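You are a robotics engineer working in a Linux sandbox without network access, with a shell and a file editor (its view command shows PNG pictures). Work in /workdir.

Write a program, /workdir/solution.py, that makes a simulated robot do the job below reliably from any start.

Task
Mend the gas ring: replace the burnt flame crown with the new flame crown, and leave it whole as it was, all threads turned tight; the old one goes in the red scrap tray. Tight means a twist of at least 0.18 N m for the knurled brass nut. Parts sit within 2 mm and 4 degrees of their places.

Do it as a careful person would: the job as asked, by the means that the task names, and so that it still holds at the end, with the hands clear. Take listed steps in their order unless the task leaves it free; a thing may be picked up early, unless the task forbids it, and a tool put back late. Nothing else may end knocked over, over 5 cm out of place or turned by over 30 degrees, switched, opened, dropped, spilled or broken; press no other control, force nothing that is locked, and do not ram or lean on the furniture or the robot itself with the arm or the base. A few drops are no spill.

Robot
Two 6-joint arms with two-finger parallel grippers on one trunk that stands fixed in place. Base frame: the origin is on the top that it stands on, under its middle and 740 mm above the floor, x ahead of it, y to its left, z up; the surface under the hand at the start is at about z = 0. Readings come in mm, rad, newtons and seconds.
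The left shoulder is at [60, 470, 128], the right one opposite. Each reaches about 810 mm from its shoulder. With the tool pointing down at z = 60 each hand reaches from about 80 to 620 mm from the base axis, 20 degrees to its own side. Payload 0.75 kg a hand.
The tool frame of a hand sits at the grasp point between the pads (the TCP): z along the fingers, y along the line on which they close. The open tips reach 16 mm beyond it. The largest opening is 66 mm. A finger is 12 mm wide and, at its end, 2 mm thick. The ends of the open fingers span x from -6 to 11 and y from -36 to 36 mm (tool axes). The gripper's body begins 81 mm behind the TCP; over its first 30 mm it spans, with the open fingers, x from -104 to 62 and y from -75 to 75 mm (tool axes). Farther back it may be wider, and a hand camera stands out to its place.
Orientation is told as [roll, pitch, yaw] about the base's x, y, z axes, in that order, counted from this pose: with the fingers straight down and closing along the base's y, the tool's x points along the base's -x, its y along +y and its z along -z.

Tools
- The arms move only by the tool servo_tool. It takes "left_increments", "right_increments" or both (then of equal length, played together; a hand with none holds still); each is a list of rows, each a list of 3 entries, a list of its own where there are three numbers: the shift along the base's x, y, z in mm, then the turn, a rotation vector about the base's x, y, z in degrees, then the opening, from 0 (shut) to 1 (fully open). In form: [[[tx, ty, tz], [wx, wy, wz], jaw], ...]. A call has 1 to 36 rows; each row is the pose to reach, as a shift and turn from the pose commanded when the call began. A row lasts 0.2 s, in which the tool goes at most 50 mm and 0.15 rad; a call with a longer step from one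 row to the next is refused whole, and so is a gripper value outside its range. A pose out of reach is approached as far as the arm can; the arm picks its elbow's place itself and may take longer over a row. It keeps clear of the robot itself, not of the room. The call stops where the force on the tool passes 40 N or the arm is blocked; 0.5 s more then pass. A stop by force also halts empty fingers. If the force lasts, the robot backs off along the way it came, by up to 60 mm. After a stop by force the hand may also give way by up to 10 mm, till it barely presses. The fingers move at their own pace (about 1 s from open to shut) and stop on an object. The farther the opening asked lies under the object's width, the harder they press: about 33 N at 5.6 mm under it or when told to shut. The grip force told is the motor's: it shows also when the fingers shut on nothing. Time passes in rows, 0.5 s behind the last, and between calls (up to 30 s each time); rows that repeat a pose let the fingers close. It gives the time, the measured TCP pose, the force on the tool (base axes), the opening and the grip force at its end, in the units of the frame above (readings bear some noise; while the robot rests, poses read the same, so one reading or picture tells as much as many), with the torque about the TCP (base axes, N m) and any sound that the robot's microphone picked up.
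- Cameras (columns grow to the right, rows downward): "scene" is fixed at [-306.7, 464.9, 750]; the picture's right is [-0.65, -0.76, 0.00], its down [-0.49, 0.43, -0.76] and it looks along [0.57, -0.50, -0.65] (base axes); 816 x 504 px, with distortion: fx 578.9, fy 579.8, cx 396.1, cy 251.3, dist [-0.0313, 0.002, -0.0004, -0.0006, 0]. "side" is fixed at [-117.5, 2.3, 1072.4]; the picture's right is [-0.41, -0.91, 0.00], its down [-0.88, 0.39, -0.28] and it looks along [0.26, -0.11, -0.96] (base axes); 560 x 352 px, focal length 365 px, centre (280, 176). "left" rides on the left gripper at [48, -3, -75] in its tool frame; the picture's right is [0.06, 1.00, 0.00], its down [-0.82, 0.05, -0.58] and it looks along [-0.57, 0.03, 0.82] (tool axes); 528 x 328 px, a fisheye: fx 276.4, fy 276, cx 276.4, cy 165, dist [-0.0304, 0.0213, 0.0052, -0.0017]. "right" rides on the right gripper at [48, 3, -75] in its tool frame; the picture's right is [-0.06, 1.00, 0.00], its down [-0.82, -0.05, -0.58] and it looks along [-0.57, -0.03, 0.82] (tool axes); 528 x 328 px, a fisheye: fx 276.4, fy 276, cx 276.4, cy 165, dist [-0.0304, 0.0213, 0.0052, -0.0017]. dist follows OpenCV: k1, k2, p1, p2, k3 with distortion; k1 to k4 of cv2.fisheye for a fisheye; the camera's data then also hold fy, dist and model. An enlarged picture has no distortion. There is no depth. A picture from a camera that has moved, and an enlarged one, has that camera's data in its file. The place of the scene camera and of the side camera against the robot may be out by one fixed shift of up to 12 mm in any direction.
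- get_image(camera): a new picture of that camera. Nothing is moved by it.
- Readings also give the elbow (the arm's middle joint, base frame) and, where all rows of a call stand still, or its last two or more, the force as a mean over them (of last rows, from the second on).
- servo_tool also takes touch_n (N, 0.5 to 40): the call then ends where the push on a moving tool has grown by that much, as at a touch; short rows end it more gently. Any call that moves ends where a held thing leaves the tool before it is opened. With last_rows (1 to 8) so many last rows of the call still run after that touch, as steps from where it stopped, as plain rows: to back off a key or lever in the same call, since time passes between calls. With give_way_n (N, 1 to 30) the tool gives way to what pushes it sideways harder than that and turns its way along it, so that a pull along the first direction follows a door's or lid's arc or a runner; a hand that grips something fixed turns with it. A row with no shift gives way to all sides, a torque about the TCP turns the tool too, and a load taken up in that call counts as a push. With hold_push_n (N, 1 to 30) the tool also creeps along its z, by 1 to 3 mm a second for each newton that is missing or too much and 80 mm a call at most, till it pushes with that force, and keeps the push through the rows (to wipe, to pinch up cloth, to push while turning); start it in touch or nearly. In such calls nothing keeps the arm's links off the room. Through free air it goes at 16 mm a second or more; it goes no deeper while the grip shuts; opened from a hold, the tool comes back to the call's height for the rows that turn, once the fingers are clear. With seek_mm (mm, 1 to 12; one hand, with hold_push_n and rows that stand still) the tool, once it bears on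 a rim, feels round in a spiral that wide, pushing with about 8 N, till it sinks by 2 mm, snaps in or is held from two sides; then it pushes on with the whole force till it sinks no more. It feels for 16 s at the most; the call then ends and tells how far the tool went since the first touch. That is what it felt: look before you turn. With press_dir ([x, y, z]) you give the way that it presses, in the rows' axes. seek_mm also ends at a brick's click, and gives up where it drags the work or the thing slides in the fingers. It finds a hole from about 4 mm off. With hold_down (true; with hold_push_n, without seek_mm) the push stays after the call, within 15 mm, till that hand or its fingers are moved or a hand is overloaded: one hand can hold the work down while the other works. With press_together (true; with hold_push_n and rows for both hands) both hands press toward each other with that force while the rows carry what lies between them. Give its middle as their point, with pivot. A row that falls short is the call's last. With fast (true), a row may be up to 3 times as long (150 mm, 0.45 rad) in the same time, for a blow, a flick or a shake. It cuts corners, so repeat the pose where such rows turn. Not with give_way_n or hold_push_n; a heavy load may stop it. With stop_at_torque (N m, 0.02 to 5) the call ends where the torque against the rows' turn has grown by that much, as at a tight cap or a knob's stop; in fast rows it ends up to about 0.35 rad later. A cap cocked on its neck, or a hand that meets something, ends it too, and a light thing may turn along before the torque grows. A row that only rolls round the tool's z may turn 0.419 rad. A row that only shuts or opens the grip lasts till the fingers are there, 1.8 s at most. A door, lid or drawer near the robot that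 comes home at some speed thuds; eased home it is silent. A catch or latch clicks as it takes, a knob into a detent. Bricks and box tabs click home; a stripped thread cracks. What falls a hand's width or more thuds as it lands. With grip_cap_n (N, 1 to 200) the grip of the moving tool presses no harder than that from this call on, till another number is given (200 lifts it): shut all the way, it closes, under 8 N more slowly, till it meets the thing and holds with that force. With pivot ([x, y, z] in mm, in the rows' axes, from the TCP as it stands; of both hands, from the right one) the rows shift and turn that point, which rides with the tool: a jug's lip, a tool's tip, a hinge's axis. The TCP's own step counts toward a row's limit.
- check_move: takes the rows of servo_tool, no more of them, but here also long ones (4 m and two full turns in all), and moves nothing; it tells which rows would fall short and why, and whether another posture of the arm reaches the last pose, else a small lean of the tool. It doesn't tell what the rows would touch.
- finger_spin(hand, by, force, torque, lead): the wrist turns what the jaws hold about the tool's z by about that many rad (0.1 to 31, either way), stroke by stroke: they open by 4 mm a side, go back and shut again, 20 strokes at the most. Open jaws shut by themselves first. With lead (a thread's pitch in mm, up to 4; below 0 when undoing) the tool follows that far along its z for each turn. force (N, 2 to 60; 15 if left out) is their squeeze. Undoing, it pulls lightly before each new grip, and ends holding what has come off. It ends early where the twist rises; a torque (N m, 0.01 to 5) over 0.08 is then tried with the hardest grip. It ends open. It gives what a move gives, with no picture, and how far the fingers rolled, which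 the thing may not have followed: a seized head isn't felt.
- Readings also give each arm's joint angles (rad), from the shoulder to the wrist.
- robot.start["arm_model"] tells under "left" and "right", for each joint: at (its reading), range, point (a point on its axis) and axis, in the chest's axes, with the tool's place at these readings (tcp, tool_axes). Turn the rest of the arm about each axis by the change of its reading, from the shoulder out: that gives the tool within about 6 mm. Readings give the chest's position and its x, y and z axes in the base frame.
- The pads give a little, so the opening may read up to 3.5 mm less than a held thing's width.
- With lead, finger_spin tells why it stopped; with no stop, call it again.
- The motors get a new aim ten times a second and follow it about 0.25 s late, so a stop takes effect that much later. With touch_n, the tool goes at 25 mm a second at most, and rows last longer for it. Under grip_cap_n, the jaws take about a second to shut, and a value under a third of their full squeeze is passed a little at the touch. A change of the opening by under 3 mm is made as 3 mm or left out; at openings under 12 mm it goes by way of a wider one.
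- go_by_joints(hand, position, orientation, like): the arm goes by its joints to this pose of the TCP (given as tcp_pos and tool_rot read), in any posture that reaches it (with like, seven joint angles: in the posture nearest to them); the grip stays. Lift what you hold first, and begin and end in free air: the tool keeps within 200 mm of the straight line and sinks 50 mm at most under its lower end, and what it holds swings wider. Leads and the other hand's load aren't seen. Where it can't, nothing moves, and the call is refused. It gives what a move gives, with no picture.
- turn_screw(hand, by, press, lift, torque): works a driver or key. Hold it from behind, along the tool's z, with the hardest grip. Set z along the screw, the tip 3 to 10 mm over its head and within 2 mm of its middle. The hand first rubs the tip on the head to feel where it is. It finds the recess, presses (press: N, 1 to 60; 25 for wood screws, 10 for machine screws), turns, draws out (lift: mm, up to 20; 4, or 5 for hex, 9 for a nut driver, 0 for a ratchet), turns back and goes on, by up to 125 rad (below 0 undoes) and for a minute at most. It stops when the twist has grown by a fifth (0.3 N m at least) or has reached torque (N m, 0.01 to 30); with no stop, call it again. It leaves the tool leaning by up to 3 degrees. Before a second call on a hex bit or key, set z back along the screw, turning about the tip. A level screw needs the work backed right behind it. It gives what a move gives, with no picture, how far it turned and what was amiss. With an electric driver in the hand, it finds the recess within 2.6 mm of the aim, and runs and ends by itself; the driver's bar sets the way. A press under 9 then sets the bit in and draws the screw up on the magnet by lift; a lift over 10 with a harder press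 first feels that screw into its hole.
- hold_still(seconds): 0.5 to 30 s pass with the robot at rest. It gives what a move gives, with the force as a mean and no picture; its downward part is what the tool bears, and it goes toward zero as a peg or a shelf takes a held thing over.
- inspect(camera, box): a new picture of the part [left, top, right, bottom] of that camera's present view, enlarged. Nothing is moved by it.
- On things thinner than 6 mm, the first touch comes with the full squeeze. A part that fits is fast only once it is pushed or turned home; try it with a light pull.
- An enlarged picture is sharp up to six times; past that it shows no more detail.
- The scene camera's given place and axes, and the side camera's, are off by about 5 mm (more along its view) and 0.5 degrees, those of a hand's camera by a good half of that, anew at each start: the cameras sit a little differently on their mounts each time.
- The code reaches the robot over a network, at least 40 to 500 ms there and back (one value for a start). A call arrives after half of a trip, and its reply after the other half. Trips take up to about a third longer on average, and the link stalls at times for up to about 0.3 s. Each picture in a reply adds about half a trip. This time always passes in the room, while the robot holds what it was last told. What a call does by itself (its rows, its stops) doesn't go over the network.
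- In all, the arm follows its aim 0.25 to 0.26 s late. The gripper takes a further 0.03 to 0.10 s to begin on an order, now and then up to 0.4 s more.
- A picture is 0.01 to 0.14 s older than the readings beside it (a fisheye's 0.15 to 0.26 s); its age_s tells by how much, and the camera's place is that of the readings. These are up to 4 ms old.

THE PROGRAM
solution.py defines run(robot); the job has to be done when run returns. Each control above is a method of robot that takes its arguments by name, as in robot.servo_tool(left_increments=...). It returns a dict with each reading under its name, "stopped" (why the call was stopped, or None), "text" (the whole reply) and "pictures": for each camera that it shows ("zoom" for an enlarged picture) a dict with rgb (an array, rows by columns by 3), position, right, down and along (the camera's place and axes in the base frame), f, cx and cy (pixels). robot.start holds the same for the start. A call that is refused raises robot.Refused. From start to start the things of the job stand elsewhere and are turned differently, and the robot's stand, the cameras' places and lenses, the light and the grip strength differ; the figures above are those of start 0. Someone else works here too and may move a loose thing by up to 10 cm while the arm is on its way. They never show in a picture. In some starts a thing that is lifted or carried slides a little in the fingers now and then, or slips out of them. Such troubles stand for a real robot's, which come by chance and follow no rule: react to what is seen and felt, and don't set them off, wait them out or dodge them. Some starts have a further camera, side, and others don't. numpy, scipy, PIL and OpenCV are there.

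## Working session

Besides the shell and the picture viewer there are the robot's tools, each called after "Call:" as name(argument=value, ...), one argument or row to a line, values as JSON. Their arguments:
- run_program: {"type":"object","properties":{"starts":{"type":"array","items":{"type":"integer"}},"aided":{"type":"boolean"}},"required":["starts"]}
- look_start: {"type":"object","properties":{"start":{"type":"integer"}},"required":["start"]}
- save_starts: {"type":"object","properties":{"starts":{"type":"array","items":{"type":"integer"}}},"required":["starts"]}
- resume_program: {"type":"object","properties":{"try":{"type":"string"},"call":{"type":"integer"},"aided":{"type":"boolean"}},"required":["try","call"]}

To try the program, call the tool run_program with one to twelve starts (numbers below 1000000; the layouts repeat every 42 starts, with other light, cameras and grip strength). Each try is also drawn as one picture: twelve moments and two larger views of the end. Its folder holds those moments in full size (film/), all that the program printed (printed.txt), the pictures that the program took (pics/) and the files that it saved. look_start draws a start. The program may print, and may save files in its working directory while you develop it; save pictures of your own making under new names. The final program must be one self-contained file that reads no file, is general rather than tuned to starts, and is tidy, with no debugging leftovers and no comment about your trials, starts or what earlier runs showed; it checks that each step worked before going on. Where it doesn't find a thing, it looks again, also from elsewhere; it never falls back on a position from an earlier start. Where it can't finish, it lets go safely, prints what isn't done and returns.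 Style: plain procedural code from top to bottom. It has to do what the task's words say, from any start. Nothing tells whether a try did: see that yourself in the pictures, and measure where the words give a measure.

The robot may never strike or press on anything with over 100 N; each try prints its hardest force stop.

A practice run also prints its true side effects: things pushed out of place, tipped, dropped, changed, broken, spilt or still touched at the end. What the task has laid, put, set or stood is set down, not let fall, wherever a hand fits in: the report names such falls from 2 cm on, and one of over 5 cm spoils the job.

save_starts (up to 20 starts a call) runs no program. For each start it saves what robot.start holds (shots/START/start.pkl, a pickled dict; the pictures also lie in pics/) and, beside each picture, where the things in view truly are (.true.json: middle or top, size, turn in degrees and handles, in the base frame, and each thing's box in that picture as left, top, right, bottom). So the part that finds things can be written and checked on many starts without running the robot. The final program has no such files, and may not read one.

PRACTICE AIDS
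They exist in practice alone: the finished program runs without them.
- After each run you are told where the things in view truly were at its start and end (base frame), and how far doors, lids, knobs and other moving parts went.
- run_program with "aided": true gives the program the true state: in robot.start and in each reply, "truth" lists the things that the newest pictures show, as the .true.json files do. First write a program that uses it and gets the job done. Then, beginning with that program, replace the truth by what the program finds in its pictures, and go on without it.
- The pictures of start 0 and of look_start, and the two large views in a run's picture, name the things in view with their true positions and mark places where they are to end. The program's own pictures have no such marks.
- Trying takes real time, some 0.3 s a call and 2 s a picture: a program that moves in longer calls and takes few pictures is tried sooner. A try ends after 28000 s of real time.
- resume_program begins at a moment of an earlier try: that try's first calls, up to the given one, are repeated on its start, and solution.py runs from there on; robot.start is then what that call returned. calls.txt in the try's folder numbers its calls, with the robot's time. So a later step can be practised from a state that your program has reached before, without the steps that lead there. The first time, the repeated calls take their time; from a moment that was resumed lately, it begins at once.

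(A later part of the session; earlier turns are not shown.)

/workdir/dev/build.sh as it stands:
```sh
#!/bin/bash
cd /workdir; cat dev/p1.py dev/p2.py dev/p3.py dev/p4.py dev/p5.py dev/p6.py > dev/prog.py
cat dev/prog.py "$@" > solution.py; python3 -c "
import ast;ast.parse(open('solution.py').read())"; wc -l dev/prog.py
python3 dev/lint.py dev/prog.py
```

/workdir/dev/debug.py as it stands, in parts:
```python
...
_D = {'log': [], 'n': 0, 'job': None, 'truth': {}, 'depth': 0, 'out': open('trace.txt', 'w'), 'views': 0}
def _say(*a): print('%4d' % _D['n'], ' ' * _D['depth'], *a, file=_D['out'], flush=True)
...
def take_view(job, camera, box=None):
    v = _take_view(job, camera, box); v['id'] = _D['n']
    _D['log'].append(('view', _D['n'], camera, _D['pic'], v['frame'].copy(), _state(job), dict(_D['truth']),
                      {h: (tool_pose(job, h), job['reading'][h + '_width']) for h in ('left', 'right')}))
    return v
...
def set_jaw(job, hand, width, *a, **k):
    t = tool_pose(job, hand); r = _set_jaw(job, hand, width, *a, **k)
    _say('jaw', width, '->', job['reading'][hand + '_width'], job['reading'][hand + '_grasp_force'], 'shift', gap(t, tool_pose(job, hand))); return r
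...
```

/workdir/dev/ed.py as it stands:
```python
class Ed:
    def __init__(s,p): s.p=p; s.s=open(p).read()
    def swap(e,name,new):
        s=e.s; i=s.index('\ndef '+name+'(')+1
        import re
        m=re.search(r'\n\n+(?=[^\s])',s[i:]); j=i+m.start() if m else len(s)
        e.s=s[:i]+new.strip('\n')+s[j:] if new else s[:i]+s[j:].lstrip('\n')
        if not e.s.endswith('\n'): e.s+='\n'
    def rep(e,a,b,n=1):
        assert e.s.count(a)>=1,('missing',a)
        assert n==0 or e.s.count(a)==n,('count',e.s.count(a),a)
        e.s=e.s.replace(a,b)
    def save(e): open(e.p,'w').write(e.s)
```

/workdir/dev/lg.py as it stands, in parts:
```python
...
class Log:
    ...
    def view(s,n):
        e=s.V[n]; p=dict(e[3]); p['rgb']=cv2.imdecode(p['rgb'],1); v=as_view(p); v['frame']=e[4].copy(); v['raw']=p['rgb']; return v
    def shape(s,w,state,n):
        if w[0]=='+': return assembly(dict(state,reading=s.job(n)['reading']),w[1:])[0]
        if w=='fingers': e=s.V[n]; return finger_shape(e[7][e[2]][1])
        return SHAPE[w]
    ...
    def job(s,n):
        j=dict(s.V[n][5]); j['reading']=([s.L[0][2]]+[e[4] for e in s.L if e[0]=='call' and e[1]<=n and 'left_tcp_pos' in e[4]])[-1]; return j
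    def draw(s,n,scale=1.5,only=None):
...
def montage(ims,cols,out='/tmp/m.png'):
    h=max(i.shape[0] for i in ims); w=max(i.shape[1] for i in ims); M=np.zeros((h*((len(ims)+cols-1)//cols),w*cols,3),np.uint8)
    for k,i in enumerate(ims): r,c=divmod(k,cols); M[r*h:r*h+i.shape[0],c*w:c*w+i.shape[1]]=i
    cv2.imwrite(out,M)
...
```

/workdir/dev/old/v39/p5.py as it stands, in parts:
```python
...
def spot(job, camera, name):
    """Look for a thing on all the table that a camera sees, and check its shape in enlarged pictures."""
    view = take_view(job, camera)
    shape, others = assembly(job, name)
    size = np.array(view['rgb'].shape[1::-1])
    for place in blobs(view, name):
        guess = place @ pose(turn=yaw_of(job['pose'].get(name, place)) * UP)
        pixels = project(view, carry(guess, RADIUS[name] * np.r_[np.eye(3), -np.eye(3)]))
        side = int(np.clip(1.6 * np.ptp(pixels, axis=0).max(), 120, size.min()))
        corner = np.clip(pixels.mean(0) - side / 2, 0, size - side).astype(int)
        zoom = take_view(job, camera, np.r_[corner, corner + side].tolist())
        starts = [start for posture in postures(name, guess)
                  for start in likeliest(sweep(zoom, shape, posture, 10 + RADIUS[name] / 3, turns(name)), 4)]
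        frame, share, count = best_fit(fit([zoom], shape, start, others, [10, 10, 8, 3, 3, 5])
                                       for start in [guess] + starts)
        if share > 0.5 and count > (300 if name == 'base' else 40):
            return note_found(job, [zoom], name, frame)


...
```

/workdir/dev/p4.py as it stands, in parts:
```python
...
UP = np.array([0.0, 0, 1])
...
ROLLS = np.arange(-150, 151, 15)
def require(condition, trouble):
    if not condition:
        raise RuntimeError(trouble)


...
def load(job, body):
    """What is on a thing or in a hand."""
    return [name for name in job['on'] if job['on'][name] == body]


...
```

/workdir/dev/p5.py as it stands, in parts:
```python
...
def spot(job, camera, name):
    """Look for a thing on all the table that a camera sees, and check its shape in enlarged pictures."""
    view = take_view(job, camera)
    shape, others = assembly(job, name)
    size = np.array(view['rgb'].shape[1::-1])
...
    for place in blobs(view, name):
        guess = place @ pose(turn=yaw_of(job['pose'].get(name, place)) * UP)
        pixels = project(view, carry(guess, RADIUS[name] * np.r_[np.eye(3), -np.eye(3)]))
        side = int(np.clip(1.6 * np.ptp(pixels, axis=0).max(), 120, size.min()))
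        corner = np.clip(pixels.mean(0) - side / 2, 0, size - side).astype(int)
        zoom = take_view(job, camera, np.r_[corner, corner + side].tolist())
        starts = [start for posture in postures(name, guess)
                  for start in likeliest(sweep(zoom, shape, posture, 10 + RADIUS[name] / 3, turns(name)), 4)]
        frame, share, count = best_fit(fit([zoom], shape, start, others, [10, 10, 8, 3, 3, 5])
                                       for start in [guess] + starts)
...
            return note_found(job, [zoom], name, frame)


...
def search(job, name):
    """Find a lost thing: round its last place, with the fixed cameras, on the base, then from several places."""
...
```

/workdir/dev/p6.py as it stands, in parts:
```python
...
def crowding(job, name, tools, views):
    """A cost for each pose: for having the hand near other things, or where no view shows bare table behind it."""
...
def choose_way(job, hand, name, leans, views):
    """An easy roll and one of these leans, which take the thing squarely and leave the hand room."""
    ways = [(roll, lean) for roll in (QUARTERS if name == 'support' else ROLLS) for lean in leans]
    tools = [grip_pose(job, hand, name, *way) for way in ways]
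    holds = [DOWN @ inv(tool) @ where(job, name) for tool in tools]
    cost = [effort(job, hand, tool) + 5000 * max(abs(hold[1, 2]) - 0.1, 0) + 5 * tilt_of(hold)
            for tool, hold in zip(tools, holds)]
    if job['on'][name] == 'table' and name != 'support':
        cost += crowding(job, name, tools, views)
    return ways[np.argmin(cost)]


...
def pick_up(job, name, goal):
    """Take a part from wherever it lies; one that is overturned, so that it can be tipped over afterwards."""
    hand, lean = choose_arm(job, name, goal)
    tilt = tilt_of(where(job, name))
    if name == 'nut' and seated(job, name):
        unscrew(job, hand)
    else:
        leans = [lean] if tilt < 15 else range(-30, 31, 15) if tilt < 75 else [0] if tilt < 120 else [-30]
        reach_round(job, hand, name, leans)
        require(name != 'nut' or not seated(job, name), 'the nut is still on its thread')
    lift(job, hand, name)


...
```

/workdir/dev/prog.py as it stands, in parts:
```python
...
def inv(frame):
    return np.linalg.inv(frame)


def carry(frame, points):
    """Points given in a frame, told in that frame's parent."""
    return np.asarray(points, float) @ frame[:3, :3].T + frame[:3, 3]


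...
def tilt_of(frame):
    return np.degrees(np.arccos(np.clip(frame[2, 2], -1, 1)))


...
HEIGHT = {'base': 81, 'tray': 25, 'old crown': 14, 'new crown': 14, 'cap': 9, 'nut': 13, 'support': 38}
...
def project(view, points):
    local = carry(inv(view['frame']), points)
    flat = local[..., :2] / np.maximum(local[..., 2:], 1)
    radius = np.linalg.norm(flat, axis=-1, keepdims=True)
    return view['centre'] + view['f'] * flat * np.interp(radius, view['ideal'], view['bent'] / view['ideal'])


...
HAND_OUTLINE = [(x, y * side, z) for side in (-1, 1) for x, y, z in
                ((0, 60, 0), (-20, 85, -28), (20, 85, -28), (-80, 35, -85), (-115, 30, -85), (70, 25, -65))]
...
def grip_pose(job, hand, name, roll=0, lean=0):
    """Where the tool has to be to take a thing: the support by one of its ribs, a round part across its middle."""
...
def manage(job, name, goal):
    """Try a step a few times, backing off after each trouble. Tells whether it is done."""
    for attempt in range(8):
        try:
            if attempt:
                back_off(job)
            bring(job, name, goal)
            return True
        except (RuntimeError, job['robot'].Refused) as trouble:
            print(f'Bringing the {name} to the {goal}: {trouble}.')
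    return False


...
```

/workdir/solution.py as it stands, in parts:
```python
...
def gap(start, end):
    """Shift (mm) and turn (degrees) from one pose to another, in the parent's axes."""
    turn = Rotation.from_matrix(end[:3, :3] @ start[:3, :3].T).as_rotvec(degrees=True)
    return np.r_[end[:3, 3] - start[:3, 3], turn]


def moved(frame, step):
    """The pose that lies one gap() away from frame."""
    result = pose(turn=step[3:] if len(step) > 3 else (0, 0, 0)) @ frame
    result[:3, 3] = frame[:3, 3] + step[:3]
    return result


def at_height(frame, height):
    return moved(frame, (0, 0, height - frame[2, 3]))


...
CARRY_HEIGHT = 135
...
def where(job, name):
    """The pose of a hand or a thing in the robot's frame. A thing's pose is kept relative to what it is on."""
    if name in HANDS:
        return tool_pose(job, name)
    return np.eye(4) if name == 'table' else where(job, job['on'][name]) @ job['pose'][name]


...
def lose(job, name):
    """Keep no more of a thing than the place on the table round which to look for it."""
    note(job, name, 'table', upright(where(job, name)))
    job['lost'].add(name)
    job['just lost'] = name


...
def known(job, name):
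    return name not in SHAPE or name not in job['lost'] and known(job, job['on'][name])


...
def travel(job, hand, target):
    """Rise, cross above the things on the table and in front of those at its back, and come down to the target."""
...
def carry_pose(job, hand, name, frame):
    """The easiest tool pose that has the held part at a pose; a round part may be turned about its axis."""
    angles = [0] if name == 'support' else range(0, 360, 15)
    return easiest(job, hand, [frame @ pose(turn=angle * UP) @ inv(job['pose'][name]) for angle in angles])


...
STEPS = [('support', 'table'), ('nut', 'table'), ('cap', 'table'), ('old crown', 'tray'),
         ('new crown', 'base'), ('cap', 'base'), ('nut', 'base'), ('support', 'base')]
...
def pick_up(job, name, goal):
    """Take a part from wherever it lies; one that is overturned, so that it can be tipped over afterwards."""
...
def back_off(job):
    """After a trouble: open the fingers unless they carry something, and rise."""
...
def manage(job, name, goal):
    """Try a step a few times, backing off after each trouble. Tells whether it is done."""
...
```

```bash
cd /workdir && python3 - <<'E'
import sys; sys.path.insert(0,'dev')
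from ed import Ed
e=Ed('dev/p5.py')
e.rep("""    size = np.array(view['rgb'].shape[1::-1])
    for place in blobs""","""    size = np.array(view['rgb'].shape[1::-1])
    lookalikes = [where(job, other) for other in ('cap', 'nut', 'new crown') if known(job, other)]
    for place in blobs""")
e.rep("""        if share > 0.5 and count > (300 if name == 'base' else 40):
""","""        apart = all(np.linalg.norm(gap(frame, other)[:3]) > 25 for other in lookalikes)
        if apart and share > 0.5 and count > (300 if name == 'base' else 40):
""")
e.save()
E
cat > dev/drop.py <<'E'

def _t(name):
    t = _D['truth'].get(name); b = _D['truth']['ring']
    stud = np.array(b[0]) - 40.3 * np.array([np.cos(np.radians(b[2])), np.sin(np.radians(b[2]))])
    return 'r %.0f z %s tilt %s' % (np.hypot(*(t[0] - stud)), t[1], t[3])
def script(job):
    import builtins
    say = builtins.print
    globals()['print'] = lambda *a, **k: say(*a, **k) if 'file' in k or a[0] == 'calls' else _say('PRINT', *a)
    for step in STEPS[:2]: manage(job, *step)
    rng = np.random.default_rng(int(abs(where(job, 'base')[0, 3]) * 1000))
    for name, count in DROPS:
        for k in range(count):
            for attempt in range(3):
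                try:
                    search(job, name); pick_up(job, name, 'base'); hand = job['on'][name]
                    a, r = rng.uniform(0, 6.28), rng.uniform(8, 85)
                    frame = moved(where(job, 'base'), (r * np.cos(a), r * np.sin(a), 0))
                    travel(job, hand, at_height(carry_pose(job, hand, name, frame), CARRY_HEIGHT))
                    break
                except RuntimeError: back_off(job)
            else: break
            lose(job, name); set_jaw(job, hand, 66); set_jaw(job, hand, 66); take_view(job, 'scene'); n = _D['n']; was = _t(name)
            job['places tried'] = []
            ok = manage(job, name, 'table'); take_view(job, 'scene')
            say(n, name, 'aim %.0f:' % r, was, '->', ok, _t(name), _D['n'] - n)
            if not ok: return
            if _D['truth'][name][3] > 60: break
DROPS = [('cap', 4), ('old crown', 2), ('new crown', 3)]
E
dev/build.sh dev/debug.py dev/drop.py; sed -i 's/for attempt in range(8)/for attempt in range(4)/' solution.py
```

```text
1238 dev/prog.py
unused: ['run'] long lines: []
```

Call:
run_program(
  starts=[129,144,149,154],
  aided=true,
)

```text
start 129: the program ran to its end; ended at 650 s after 574 calls; force stops 0; side effects: gr base is still touched; picture: runs/040_start129/film.png
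truly, at the start (base frame, mm): cast iron gas ring middle [284.0, 66.0, 41.0], turned -62.0 degrees; new flame crown middle [213.0, 369.0, 7.0], turned -106.0 degrees; enamel burner cap middle [265.0, 102.0, 65.0], turned -62.0 degrees; pan support middle [265.0, 102.0, 75.0], turned -62.0 degrees; knurled brass nut middle [265.0, 102.0, 76.0], turned -62.0 degrees; burnt flame crown middle [265.0, 102.0, 53.0], turned -62.0 degrees; scrap top [461.0, -372.0, 4.0], turned -63.0 degrees; short mould end middle [360.0, 582.0, 35.0], turned 0.0 degrees; leaflet middle [574.0, 25.0, 133.0], turned -87.0 degrees; draining block middle [360.0, 610.0, 10.0], turned -90.0 degrees; short mould end middle [360.0, 638.0, 35.0], turned 0.0 degrees
truly, at the end (base frame, mm): cast iron gas ring middle [285.0, 62.0, 41.0], turned -60.0 degrees; new flame crown middle [213.0, 369.0, 7.0], turned -106.0 degrees; enamel burner cap middle [223.0, 75.0, 28.0], turned 61.0 degrees; pan support middle [90.0, 233.0, 19.0], turned -62.0 degrees; knurled brass nut middle [310.0, 272.0, 7.0], turned -133.0 degrees; burnt flame crown middle [265.0, 97.0, 53.0], turned -59.0 degrees; scrap top [461.0, -372.0, 4.0], turned -63.0 degrees; red scrap tray middle [461.0, -372.0, 13.0], turned -63.0 degrees; leaflet middle [574.0, 25.0, 133.0], turned -87.0 degrees
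229 cap aim 12: r 39 z [33.0, 80.0] tilt 38 -> True r 184 z [0.0, 9.0] tilt 0 52
312 cap aim 58: r 54 z [60.0, 72.0] tilt 2 -> True r 176 z [0.0, 9.0] tilt 0 53
397 cap aim 20: r 37 z [37.0, 82.0] tilt 27 -> True r 186 z [0.0, 9.0] tilt 0 54
485 cap aim 33: r 49 z [-7.0, 64.0] tilt 113 -> False r 47 z [-7.0, 63.0] tilt 116 89
calls 574 cpu 51

start 144: the program ran to its end; ended at 568 s after 472 calls; force stops 0; side effects: gr base is still touched; picture: runs/040_start144/film.png
truly, at the start (base frame, mm): cast iron gas ring middle [240.0, -24.0, 41.0], turned -99.0 degrees; new flame crown middle [419.0, 312.0, 7.0], turned -106.0 degrees; enamel burner cap middle [247.0, 15.0, 65.0], turned -99.0 degrees; pan support middle [247.0, 15.0, 75.0], turned -99.0 degrees; knurled brass nut middle [247.0, 15.0, 76.0], turned -99.0 degrees; burnt flame crown middle [247.0, 15.0, 53.0], turned -99.0 degrees; scrap top [309.0, -373.0, 4.0], turned -113.0 degrees; leaflet middle [594.0, -117.0, 133.0], turned -84.0 degrees; red scrap tray middle [309.0, -373.0, 13.0], turned -113.0 degrees
truly, at the end (base frame, mm): cast iron gas ring middle [240.0, -24.0, 41.0], turned -99.0 degrees; new flame crown middle [419.0, 312.0, 7.0], turned -106.0 degrees; enamel burner cap middle [199.0, 14.0, 29.0], turned -108.0 degrees; pan support middle [242.0, 231.0, 19.0], turned -98.0 degrees; knurled brass nut middle [114.0, 146.0, 7.0], turned 116.0 degrees; burnt flame crown middle [247.0, 15.0, 53.0], turned -97.0 degrees; scrap top [309.0, -373.0, 4.0], turned -113.0 degrees; red scrap tray middle [309.0, -373.0, 13.0], turned -113.0 degrees; leaflet middle [594.0, -117.0, 133.0], turned -84.0 degrees
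256 cap aim 72: r 75 z [62.0, 71.0] tilt 0 -> True r 175 z [0.0, 9.0] tilt 0 60
354 cap aim 29: r 47 z [-13.0, 72.0] tilt 89 -> False r 47 z [-13.0, 71.0] tilt 90 118
calls 472 cpu 54

start 149: the program ran to its end; ended at 1000 s after 660 calls; force stops 0; side effects: gr base is still touched; gr burnt was dropped, not set down; picture: runs/040_start149/film.png
truly, at the start (base frame, mm): cast iron gas ring middle [229.0, 41.0, 41.0], turned -128.0 degrees; new flame crown middle [264.0, 316.0, 7.0], turned 33.0 degrees; enamel burner cap middle [254.0, 73.0, 65.0], turned -128.0 degrees; pan support middle [254.0, 73.0, 75.0], turned -128.0 degrees; knurled brass nut middle [254.0, 73.0, 76.0], turned -128.0 degrees; burnt flame crown middle [254.0, 73.0, 53.0], turned -128.0 degrees; scrap top [243.0, -349.0, 4.0], turned -70.0 degrees; leaflet middle [512.0, -127.0, 133.0], turned -84.0 degrees; red scrap tray middle [243.0, -349.0, 13.0], turned -70.0 degrees; short mould end middle [310.0, 582.0, 35.0], turned 0.0 degrees; draining block middle [310.0, 610.0, 10.0], turned -90.0 degrees; short mould end middle [310.0, 638.0, 35.0], turned 0.0 degrees
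truly, at the end (base frame, mm): cast iron gas ring middle [228.0, 45.0, 41.0], turned -128.0 degrees; new flame crown middle [264.0, 316.0, 7.0], turned 33.0 degrees; enamel burner cap middle [328.0, 398.0, 5.0], turned -84.0 degrees; pan support middle [72.0, 166.0, 19.0], turned -124.0 degrees; knurled brass nut middle [327.0, 247.0, 7.0], turned 163.0 degrees; burnt flame crown middle [213.0, 114.0, 27.0], turned -133.0 degrees; scrap top [243.0, -349.0, 4.0], turned -70.0 degrees; red scrap tray middle [243.0, -349.0, 13.0], turned -70.0 degrees; leaflet middle [512.0, -127.0, 133.0], turned -84.0 degrees
230 cap aim 50: r 51 z [60.0, 71.0] tilt 2 -> True r 333 z [0.0, 9.0] tilt 0 55
314 cap aim 44: r 45 z [55.0, 71.0] tilt 5 -> True r 333 z [0.0, 9.0] tilt 0 56
403 cap aim 52: r 53 z [60.0, 72.0] tilt 2 -> True r 334 z [0.0, 9.0] tilt 0 54
490 cap aim 58: r 57 z [41.0, 79.0] tilt 23 -> True r 333 z [0.0, 9.0] tilt 0 56
579 old crown aim 67: r 54 z [-7.0, 62.0] tilt 93 -> False r 55 z [-7.0, 61.0] tilt 90 81
calls 660 cpu 70

start 154: the program ran to its end; ended at 638 s after 509 calls; force stops 0; side effects: none; picture: runs/040_start154/film.png
truly, at the start (base frame, mm): cast iron gas ring middle [333.0, 14.0, 41.0], turned -71.0 degrees; new flame crown middle [416.0, 393.0, 7.0], turned -75.0 degrees; enamel burner cap middle [320.0, 51.0, 65.0], turned -71.0 degrees; pan support middle [320.0, 51.0, 75.0], turned -71.0 degrees; knurled brass nut middle [320.0, 51.0, 76.0], turned -71.0 degrees; burnt flame crown middle [320.0, 51.0, 53.0], turned -71.0 degrees; scrap top [227.0, -388.0, 4.0], turned -56.0 degrees; leaflet middle [583.0, -135.0, 133.0], turned -91.0 degrees; red scrap tray middle [227.0, -388.0, 13.0], turned -56.0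 degrees; short mould end middle [360.0, 532.0, 35.0], turned 0.0 degrees
truly, at the end (base frame, mm): cast iron gas ring middle [318.0, 30.0, 41.0], turned -70.0 degrees; new flame crown middle [416.0, 393.0, 7.0], turned -75.0 degrees; enamel burner cap middle [293.0, 108.0, 30.0], turned 16.0 degrees; pan support middle [218.0, 245.0, 19.0], turned -70.0 degrees; knurled brass nut middle [151.0, 106.0, 7.0], turned -179.0 degrees; burnt flame crown middle [305.0, 68.0, 53.0], turned -70.0 degrees; scrap top [227.0, -388.0, 4.0], turned -56.0 degrees; red scrap tray middle [227.0, -388.0, 13.0], turned -56.0 degrees; leaflet middle [583.0, -135.0, 133.0], turned -91.0 degrees; short mould end middle [360.0, 532.0, 35.0], turned 0.0 degrees
244 cap aim 49: r 44 z [55.0, 71.0] tilt 5 -> True r 237 z [0.0, 9.0] tilt 0 164
447 cap aim 28: r 42 z [-11.0, 71.0] tilt 72 -> False r 42 z [-11.0, 71.0] tilt 72 62
calls 509 cpu 70
```

```bash
cd /workdir && export OPENBLAS_NUM_THREADS=1 && cat > dev/slips.py <<'E'
import re,glob,sys,numpy as np
n=0; out={}
for f in sorted(sum([glob.glob('runs/%s_*/trace.txt'%r) for r in sys.argv[1:]],[])):
    T={}; n+=1; pend=None
    for l in open(f):
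        m=re.search(r'TRUE ([a-z ]+) (\(.*\))',l)
        if m: T[m[1]]=eval(m[2])
        m=re.search(r'TROUBLE the ([a-z ]+) slipped',l)
        if m: pend=m[1]
        m=re.search(r' bring  .* (\w+)$',l)
        if m and pend:
            b=T['ring']; stud=np.array(b[0])-40.3*np.array([np.cos(np.radians(b[2])),np.sin(np.radians(b[2]))]); t=T[pend]
            out.setdefault(pend+'>'+m[1],[]).append('r%.0f/z%.0f/t%d'%(np.hypot(*(t[0]-stud)),np.mean(t[1]),t[3])); pend=None
print(n,'starts')
for k,v in sorted(out.items()): print(k,' '.join(v))
E
python3 dev/slips.py 034 036 037 038 039
for s in 129:485 144:354 149:579 154:447; do awk -v n=${s#*:} '$1>=n' runs/040_start${s%:*}/trace.txt | grep "TROUBLE\|spot_near\|= choose" | head -7 | tr -s ' ' | tr '\n' ';'; echo; done
```

```text
52 starts
cap>base r242/z4/t0 r183/z4/t0 r184/z4/t0 r187/z4/t0
cap>table r0/z64/t0 r0/z64/t0 r57/z60/t40
nut>base r189/z6/t0 r176/z6/t0 r177/z6/t0 r219/z6/t0 r200/z6/t180
nut>table r1/z82/t0 r3/z82/t34 r258/z6/t0
support>base r211/z19/t0 r216/z19/t0 r216/z19/t0
support>table r226/z134/t127
 485 spot_near cap cap ..; 493 = choose_way [90,-30]; 497 = choose_way [90,-30]; 507 TROUBLE the hand met something; 515 = choose_way [90,-30]; 519 = choose_way [90,-30]; 527 TROUBLE the hand met something;
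 354 spot_near cap cap ..; 364 = choose_way [60,-30]; 369 = choose_way [60,-30]; 393 TROUBLE the fingers did not close on the cap; 401 = choose_way [45,0]; 404 = choose_way [45,0]; 415 TROUBLE the hand met something;
 579 spot_near old crown old crown ..; 593 spot_near old crown base [-150 -135 -120 -105 -90 -75 -60]; 600 = choose_way [30,0]; 603 = choose_way [30,0]; 608 TROUBLE the hand met something; 616 = choose_way [30,0]; 620 = choose_way [30,0];
 447 spot_near cap cap ..; 455 = choose_way [-15,-30]; 458 TROUBLE the cap is not where it was; 464 spot_near cap cap ..; 471 = choose_way [-15,-30]; 475 TROUBLE the cap is not where it was; 481 spot_near cap cap ..;
```

```bash
cd /workdir && awk '$1>=240 && $1<=410' runs/040_start154/trace.txt | grep "TROUBLE\|spot\|= choose\|TRUE ring\|TRUE cap\|lift\|set_down\|tip_over\|part cap" | tr -s ' ' | cut -c1-120 | awk '!/TRUE/ || (++k%3==0)' | head -50; grep "TRUE ring" runs/040_start154/trace.txt | awk 'NR%6==0' | tr -s ' ' | cut -d'(' -f1,2 | cut -c1-36 | tr '\n' ';'
```

```text
 242 TRUE cap ([284.0, 26.0], [55.0, 71.0], -75.0, 5)
 244 spot_near cap cap ..
 250 part cap [ 12.61 -41.83 59.21] tilt 5.1 yaw 0.9 False ([284.0, 26.0], [55.0, 71.0], -75.0, 5)
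 252 = choose_way [0,0]
 255 part cap [ 12.79 -41.92 58.91] tilt 5.3 yaw 1.1 False ([284.0, 26.0], [55.0, 71.0], -75.0, 5)
 255 = choose_way [0,0]
 258 part cap [ 12.81 -41.92 58.9 ] tilt 5.3 yaw 1.0 False ([284.0, 26.0], [55.0, 71.0], -75.0, 5)
 262 part cap [ 12.83 -41.83 58.95] tilt 5.2 yaw 1.1 False ([284.0, 26.0], [55.0, 71.0], -75.0, 5)
 284 part cap [ 12.79 -41.88 58.77] tilt 5.1 yaw 0.8 False ([284.0, 26.0], [55.0, 71.0], -75.0, 5)
 289 TRUE cap ([284.0, 27.0], [55.0, 71.0], -75.0, 5)
 292 TROUBLE the hand met something
 293 TRUE cap ([282.0, 29.0], [55.0, 71.0], -75.0, 5)
 300 = choose_way [0,0]
 304 part cap [ 11.72 -41.66 59.09] tilt 4.9 yaw 0.5 False ([268.0, 40.0], [55.0, 71.0], -76.0, 5)
 304 = choose_way [0,0]
 308 part cap [ 11.66 -41.79 59.03] tilt 5.3 yaw 0.8 False ([268.0, 40.0], [55.0, 71.0], -76.0, 5)
 313 part cap [ 11.8 -41.7 58.92] tilt 5.2 yaw 0.8 False ([268.0, 40.0], [55.0, 71.0], -76.0, 5)
 330 part cap [ 11.79 -41.77 58.77] tilt 5.2 yaw 0.3 False ([268.0, 40.0], [55.0, 71.0], -76.0, 5)
 339 TRUE ring ([318.0, 29.0], [0.0, 81.0], -70.0, 0)
 340 TRUE cap ([269.0, 43.0], [55.0, 71.0], -77.0, 5)
 347 lift left cap
 348 TROUBLE the cap slipped out of the fingers
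 354 spot_near cap cap ..
 359 part cap [ 13.65 -44.55 59.32] tilt 5.0 yaw 0.6 False ([267.0, 40.0], [55.0, 71.0], -76.0, 5)
 361 = choose_way [0,0]
 364 part cap [ 14.05 -44.7 58.66] tilt 5.2 yaw 0.5 False ([267.0, 40.0], [55.0, 71.0], -76.0, 5)
 364 = choose_way [0,0]
 367 part cap [ 14.05 -44.7 58.64] tilt 5.2 yaw 0.5 False ([267.0, 40.0], [55.0, 71.0], -76.0, 5)
 371 part cap [ 14. -44.66 58.65] tilt 4.9 yaw 0.4 False ([267.0, 40.0], [55.0, 71.0], -76.0, 5)
 377 part cap [ 14. -44.67 58.49] tilt 4.9 yaw 0.5 False ([267.0, 40.0], [55.0, 71.0], -76.0, 5)
 380 TRUE cap ([267.0, 40.0], [55.0, 70.0], -76.0, 5)
 380 lift left cap
 383 TRUE cap ([266.0, 42.0], [58.0, 73.0], -76.0, 5)
 386 TRUE cap ([267.0, 40.0], [68.0, 84.0], -76.0, 5)
 389 TRUE cap ([267.0, 39.0], [112.0, 127.0], -76.0, 4)
 389 set_down left cap table
 389 free_spot left cap []
 389 = free_spot [ 90. 160. 0.]
 394 TRUE cap ([89.0, 165.0], [11.0, 20.0], -91.0, 1)
 397 TRUE cap ([89.0, 167.0], [5.0, 14.0], -91.0, 0)
 400 TRUE cap ([89.0, 167.0], [0.0, 9.0], -91.0, 0)
 410 = choose_way [-45,0]
 340 TRUE ring ([318.0, 30.0], [0.0,;
```

```bash
cd /workdir && export OPENBLAS_NUM_THREADS=1 && python3 - <<'E'
import sys; sys.path.insert(0,'dev')
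from ed import Ed
e=Ed('dev/p6.py')
e.rep("""    if job['on'][name] == 'table' and name != 'support':
        cost += crowding(job, name, tools, views)
""","""    if job['on'][name] != 'table':  # off the middle of base or tray, the fingers have most room along the rim
        cost += 10 * abs(np.array(tools)[:, :3, 1] @ gap(where(job, job['on'][name]), where(job, name))[:3])
    elif name != 'support':
        cost += crowding(job, name, tools, views)
""")
e.rep("""    tilt = tilt_of(where(job, name))
    if name == 'nut' and""","""    tilt = tilt_of(where(job, name))
    x, y, z = carry(inv(where(job, 'base')) @ where(job, name), HEIGHT[name] / 2 * UP)
    require(z > 40 or np.hypot(x, y) > 85, f'the {name} has fallen under the ring, out of reach of the fingers')
    if name == 'nut' and""")
e.save()
E
python3 dev/supeval.py runs/039_* | cut -c1-100; n=$(grep -n "bring  nut base" runs/039_start148/trace.txt | head -1 | cut -d: -f1); tail -n +$n runs/039_start148/trace.txt | grep "TROUBLE\|tip_over\|= choose\| bring" | tr -s ' ' | tr '\n' ';'; python3 - <<'E'
import pickle
L=pickle.load(open('/workdir/runs/039_start148/log.pkl','rb'))
E
grep "TRUE leaflet" runs/039_start148/trace.txt | tr -s ' '; grep -B12 "TROUBLE" runs/039_start133/trace.txt | cut -c1-140 | tr -s ' '
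```

```text
039_start129 held -0.1  0.0 seen  0.5  0.8 |1.0| yaw -0.4 T -0.1 -0.6 vs nut [0. 0.] True +0.78 b0.8
039_start133 held  0.2 -0.3 seen -0.2  0.6 |0.6| yaw -0.3 T -0.2 -0.4 vs nut [ 0. -1.] True +0.78 b0
039_start135 held  0.2  0.8 seen  0.3  0.8 |0.9| yaw -0.7 T  0.8  1.2 vs nut [0. 1.] True +0.82 b0.9
039_start137 held -0.3  0.1 seen -1.4 -0.7 |1.6| yaw -0.7 T -0.8 -1.1 vs nut [-1. -1.] False +0.63 b
039_start137 held -0.4 -0.1 seen -0.5  0.3 |0.5| yaw -0.3 T -0.8 -0.1 vs nut [-1.  0.] True +0.80 b0
039_start139 held  1.7  0.6 seen  1.6  0.1 |1.6| yaw  0.1 T  0.8  0.2 vs nut [1. 0.] False +0.78 b0.
039_start139 held  0.0  0.2 seen -0.3  0.2 |0.3| yaw  0.4 T -0.2  0.2 vs nut [0. 0.] True +0.84 b0.9
039_start144 held -0.2 -0.2 seen -0.5 -0.0 |0.5| yaw  0.2 T -1.3 -0.8 vs nut [-1.  0.] True +0.81 b0
039_start146 held -0.6  0.9 seen -0.8  1.3 |1.6| yaw  0.6 T -1.2  1.1 vs nut [-1.  2.] False +0.81 b
039_start146 held  0.4  0.5 seen  0.2  0.6 |0.6| yaw  0.0 T -1.2  0.1 vs nut [-1.  1.] True +0.80 b0
039_start148 held -0.8 -1.1 seen -0.7 -0.6 |0.9| yaw  0.4 T -0.5 -1.2 vs nut [-1. -1.] True +0.82 b0
039_start149 held  0.1  0.7 seen  0.4  0.9 |1.0| yaw -0.8 T  0.2  1.2 vs nut [0. 2.] True +0.80 b0.9
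039_start154 held -0.8  0.0 seen -1.0  0.4 |1.1| yaw  0.1 T -0.9 -0.1 vs nut [-1.  0.] True +0.83 b0
 471 bring nut base; 473 = choose_roll -90; 478 = choose_roll -90; 503 TROUBLE the nut slipped out of the fingers; 509 bring nut base; 516 = choose_roll 0; 520 = choose_roll 0; 544 tip_over left nut; 574 TROUBLE the nut does not lie right; 580 bring nut base; 582 = choose_roll 60; 585 = choose_roll 60; 615 tip_over left nut; 642 TROUBLE the nut does not lie right; 648 bring nut base; 650 = choose_roll -60; 653 = choose_roll -60; 676 tip_over left nut; 706 TROUBLE the nut does not lie right; 712 bring nut base; 714 = choose_roll 0; 717 = choose_roll 0; 955 bring support base; 957 = choose_roll 0; 963 = choose_roll 0; 985 TROUBLE the support slipped out of the fingers; 991 bring support base; 998 = choose_roll 0;1002 = choose_roll 0; 0 TRUE leaflet ([527.0, -40.0], [0.0, 265.0], -83.0, 0)
 589 TRUE leaflet ([527.0, -41.0], [0.0, 265.0], -83.0, 0)
 593 TRUE leaflet ([528.0, -42.0], [0.0, 265.0], -83.0, 0)
 595 TRUE leaflet ([528.0, -43.0], [0.0, 265.0], -83.0, 0)
 600 TRUE leaflet ([527.0, -44.0], [0.0, 265.0], -83.0, 0)
 311 TRUE old crown ([433.0, -423.0], [41.0, 56.0], -79.0, 1)
 311 settle [ 430.2 -422.6 63.5] 5 calls 1 left [-2.49 1.24 -4.5 -0.14 0.63 0.27] F [-0.1 -0.3 0.2]
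 311 observe right tray
 313 TRUE old crown ([433.0, -423.0], [40.0, 55.0], -79.0, 1)
 313 fit old crown q 0.56 n 1021 at [ 433.63 -423.61 49.56] yaw -78.1 moved [-0.06 -0.01 0.06 -0.01 0.05 0.05]
 313 fit +tray q 0.40 n 159 at [ 436.36 -422.77 -0.29] yaw 26.6 moved [ 5.36 -0.37 -0.29 -0.06 -0.07 -0.45]
 313 fit +tray q 0.39 n 159 at [ 436.44 -422.76 -0.37] yaw 26.6 moved [ 1.37 0.01 -0.08 -0.05 -0.04 -0.01]
 313 fit +tray q 0.37 n 156 at [ 436.47 -422.78 -0.39] yaw 26.6 moved [ 1.41 -1.3 -0.1 -0.06 -0.04 4.95]
 313 fit +tray q 0.17 n 201 at [ 455.35 -412.15 1.19] yaw 26.8 moved [-0.51 0.22 1.48 0.03 -0.07 0.16]
 313 fit +tray q 0.39 n 159 at [ 436.44 -422.76 -0.37] yaw 26.6 moved [ 1.37 0.01 -0.08 -0.05 -0.04 -0.01]
 313 fit +tray q 0.37 n 156 at [ 436.47 -422.78 -0.39] yaw 26.6 moved [ 1.41 -1.3 -0.1 -0.06 -0.04 4.95]
 313 fit +tray q 0.37 n 160 at [ 438.84 -422.87 -2.21] yaw 26.6 moved [ 2.48 2.5 -1.92 -0.04 -0.05 -5.06]
 313 TROUBLE the tray is not where it was
```

```bash
cd /workdir && export OPENBLAS_NUM_THREADS=1 && awk '$1>=544 && $1<=616' runs/039_start148/trace.txt | grep "settle\|free_spot\|TRUE leaf" | tr -s ' ' | cut -c1-150; grep "TRUE nut" runs/039_start148/trace.txt | awk '$1>=560 && $1<=580' | tr -s ' ' | tail -3; python3 dev/lg.py 0.9 2 039_start148:582,584,587,313 2>&1 | tail -1; python3 - <<'E'
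import sys; sys.path.insert(0,'dev')
from lg import *
g=Log('runs/039_start148'); print([ (n,e[2]) for n,e in g.V.items() if 575<n<615])
E
```

```text
 544 settle [ 42.2 115.8 135. ] 4 calls 1 left [-1.6 1.9 2.45 0.07 0.34 -0.41] F [ 0.4 0.2 -3.2]
 544 free_spot left nut [[160. 230. 0.],[ 70. 120. 0.],[280. 310. 0.]]
 544 = free_spot [330. 160. 0.]
 546 settle [330. 160. 135.] 5 calls 1 left [ 2. 2.4 0.55 0.02 -0. -0.06] F [-2.1 3.2 -1.2]
 553 settle [336. 168.9 39.9] 5 calls 2 left [ 0.38 -0.42 0.74 -0.28 -0.68 0.67] F [-0.5 1.3 0.3]
 563 settle [336.2 170.6 59.6] 4 calls 2 left [ 1.2 -0.8 1.1 -0.14 -0.21 -0.06] F [ 1.1 -0.2 -2. ]
 565 settle [336.6 170.3 135. ] 5 calls 1 left [-3.4 1.7 3.15 -0.05 -0.28 0.17] F [-0.1 -0.4 -3. ]
 568 settle [293.2 210.5 165. ] 5 calls 2 left [-0.22 -0.04 -3.95 -0.72 0.72 0.02] F [-0.2 -1.1 1.3]
 583 settle [337.1 161.4 135. ] 5 calls 0 left [ 1.71 -2.2 3.8 -1.32 0.92 0.08] F [-4.1 3.3 -0.8]
 586 settle [337.6 162. 135. ] 5 calls 0 left [-0.32 0.52 0.1 -0.08 -0. -0.59] F [-5. 2.6 -0.8]
 589 TRUE leaflet ([527.0, -41.0], [0.0, 265.0], -83.0, 0)
 590 settle [337.5 162. 43.5] 2 calls 2 left [-1.3 -1.18 0.41 0.05 0.01 -0.11] F [0.4 0.6 1.1]
 593 TRUE leaflet ([528.0, -42.0], [0.0, 265.0], -83.0, 0)
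 594 settle [337.5 161.4 31.8] 1 calls 2 left [-0.17 -0.24 1.17 0.08 -0.1 0. ] F [1. 0.8 1.6]
 595 TRUE leaflet ([528.0, -43.0], [0.0, 265.0], -83.0, 0)
 600 TRUE leaflet ([527.0, -44.0], [0.0, 265.0], -83.0, 0)
 603 settle [337.5 161.4 17.8] 1 calls 8 left [ 0.23 0.36 -1.03 0.19 -0.65 -0.64] F [-2.9 2.2 -0.2]
 605 settle [337.2 161.1 17.9] 0.8 calls 0 left [-0.12 0.09 -0.87 0.19 -0.65 -0.7 ] F [-2.9 2.2 -0.2]
 615 settle [336.7 161.3 135. ] 4 calls 2 left [-0.7 -0.3 -2.8 -0.62 -0.88 0.07] F [ 0.3 -0.1 -2.2]
 615 free_spot left nut [[160. 230. 0.],[ 70. 120. 0.],[280. 310. 0.],[330. 160. 0.]]
 615 = free_spot [300. 220. 0.]
 616 settle [300. 220. 135.] 5 calls 0 left [-2.6 2. -5. 0.02 -2.06 0.9 ] F [ 4. -4. -0.4]
 561 TRUE nut ([327.0, 160.0], [0.0, 13.0], -20.0, 180)
KeyError: 313
[(581, 'side'), (582, 'scene'), (584, 'left'), (585, 'left'), (587, 'left'), (588, 'left'), (591, 'left'), (592, 'left'), (604, 'left'), (605, 'left')]
```

```bash
cd /workdir && export OPENBLAS_NUM_THREADS=1 && cat > /tmp/t2.py <<'E'
import sys,copy; sys.path.insert(0,'dev')
from lg import *
g=Log('runs/039_start148'); job=copy.deepcopy(g.job(587)); vs=[g.view(581),g.view(582)]
tools=[grip_pose(job,'left','nut',r,0) for r in ROLLS]
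print(tilt_of(where(job,'nut')), [ (int(r),int(c)) for r,c in zip(ROLLS,crowding(job,'nut',tools,vs))])
ims=[]
for v in vs:
    im=np.ascontiguousarray(v['raw'][...,::-1]); 
    for p in project(v,carry(g.V[604][7]['left'][0],HAND_OUTLINE)): cv2.circle(im,tuple(int(x) for x in p),2,(0,255,255),-1)
    ims.append(im)
ims+=[g.draw(604,1.0)]
montage(ims[1:],2)
print([e[3] for e in g.L if e[0]=='enter' and e[2]=='reach_round' and 500<e[1]<720])
print(g.V[604][7]['left'][0])
E
python3 /tmp/t2.py; grep "TRUE nut" runs/039_start148/trace.txt | awk '$1>=544 && $1<=712' | tr -s ' ' | awk '{t=$NF; if(t!=p)print; p=t}' | cut -c1-70 | tr '\n' ';'
```

```text
179.97546911980075 [(-150, 170), (-135, 170), (-120, 0), (-105, 0), (-90, 40), (-75, 20), (-60, 60), (-45, 20), (-30, 210), (-15, 190), (0, 360), (15, 360), (30, 210), (45, 190), (60, 40), (75, 150), (90, 170), (105, 170), (120, 190), (135, 190), (150, 190)]
[['', 'left', 'nut', '0'], ['', 'left', 'nut', '-30'], ['', 'left', 'nut', '0'], ['', 'left', 'nut', '0']]
[[ -0.84  -0.2   -0.5  337.3 ]
 [ -0.17   0.98  -0.1  161.  ]
 [  0.51  -0.    -0.86  18.8 ]
 [  0.     0.     0.     1.  ]]
 544 TRUE nut ([45.0, 115.0], [112.0, 125.0], 12.0, 180); 546 TRUE nut ([327.0, 159.0], [115.0, 128.0], 56.0, 179); 551 TRUE nut ([330.0, 162.0], [107.0, 139.0], -24.0, 138); 552 TRUE nut ([333.0, 161.0], [18.0, 49.0], -24.0, 139); 553 TRUE nut ([329.0, 163.0], [12.0, 43.0], -24.0, 138); 555 TRUE nut ([330.0, 164.0], [5.0, 37.0], -24.0, 139); 559 TRUE nut ([330.0, 163.0], [-2.0, 29.0], -24.0, 138); 561 TRUE nut ([327.0, 160.0], [0.0, 13.0], -20.0, 180); 609 TRUE nut ([326.0, 161.0], [4.0, 18.0], -20.0, 179); 614 TRUE nut ([332.0, 158.0], [115.0, 128.0], -20.0, 180); 615 TRUE nut ([328.0, 160.0], [119.0, 132.0], -20.0, 179); 616 TRUE nut ([301.0,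 220.0], [111.0, 140.0], -81.0, 150); 621 TRUE nut ([296.0, 222.0], [109.0, 147.0], -172.0, 106); 630 TRUE nut ([300.0, 226.0], [-5.0, 31.0], 163.0, 90); 670 TRUE nut ([296.0, 230.0], [-5.0, 32.0], 164.0, 91); 671 TRUE nut ([297.0, 228.0], [-2.0, 35.0], 163.0, 90); 677 TRUE nut ([333.0, 357.0], [112.0, 149.0], -113.0, 89); 678 TRUE nut ([328.0, 361.0], [105.0, 142.0], -112.0, 90); 683 TRUE nut ([328.0, 359.0], [110.0, 146.0], -87.0, 46); 684 TRUE nut ([329.0, 352.0], [14.0, 50.0], -86.0, 48); 695 TRUE nut ([326.0, 346.0], [0.0, 13.0], -85.0, 0);
```

View /tmp/m.png

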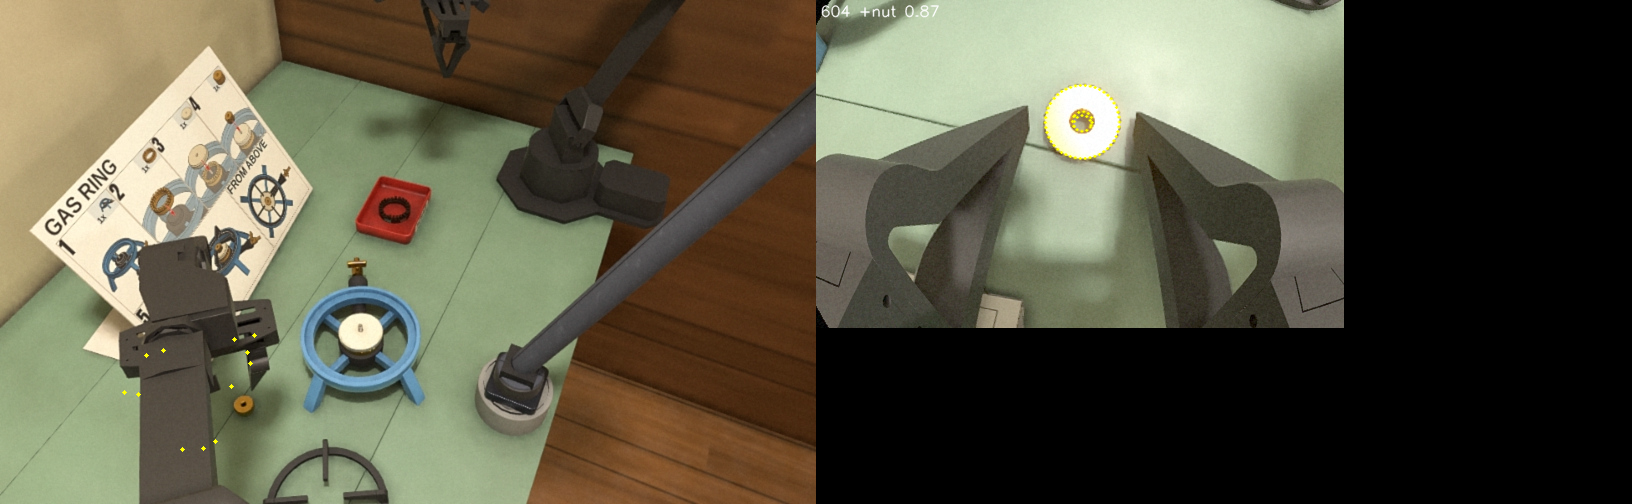

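```bash
cd /workdir && sed -i 's/for attempt in range(8)/for attempt in range(10)/' dev/p6.py && dev/build.sh dev/debug.py && rm -rf runs/034_*
```

```text
1242 dev/prog.py
unused: ['run'] long lines: []
```

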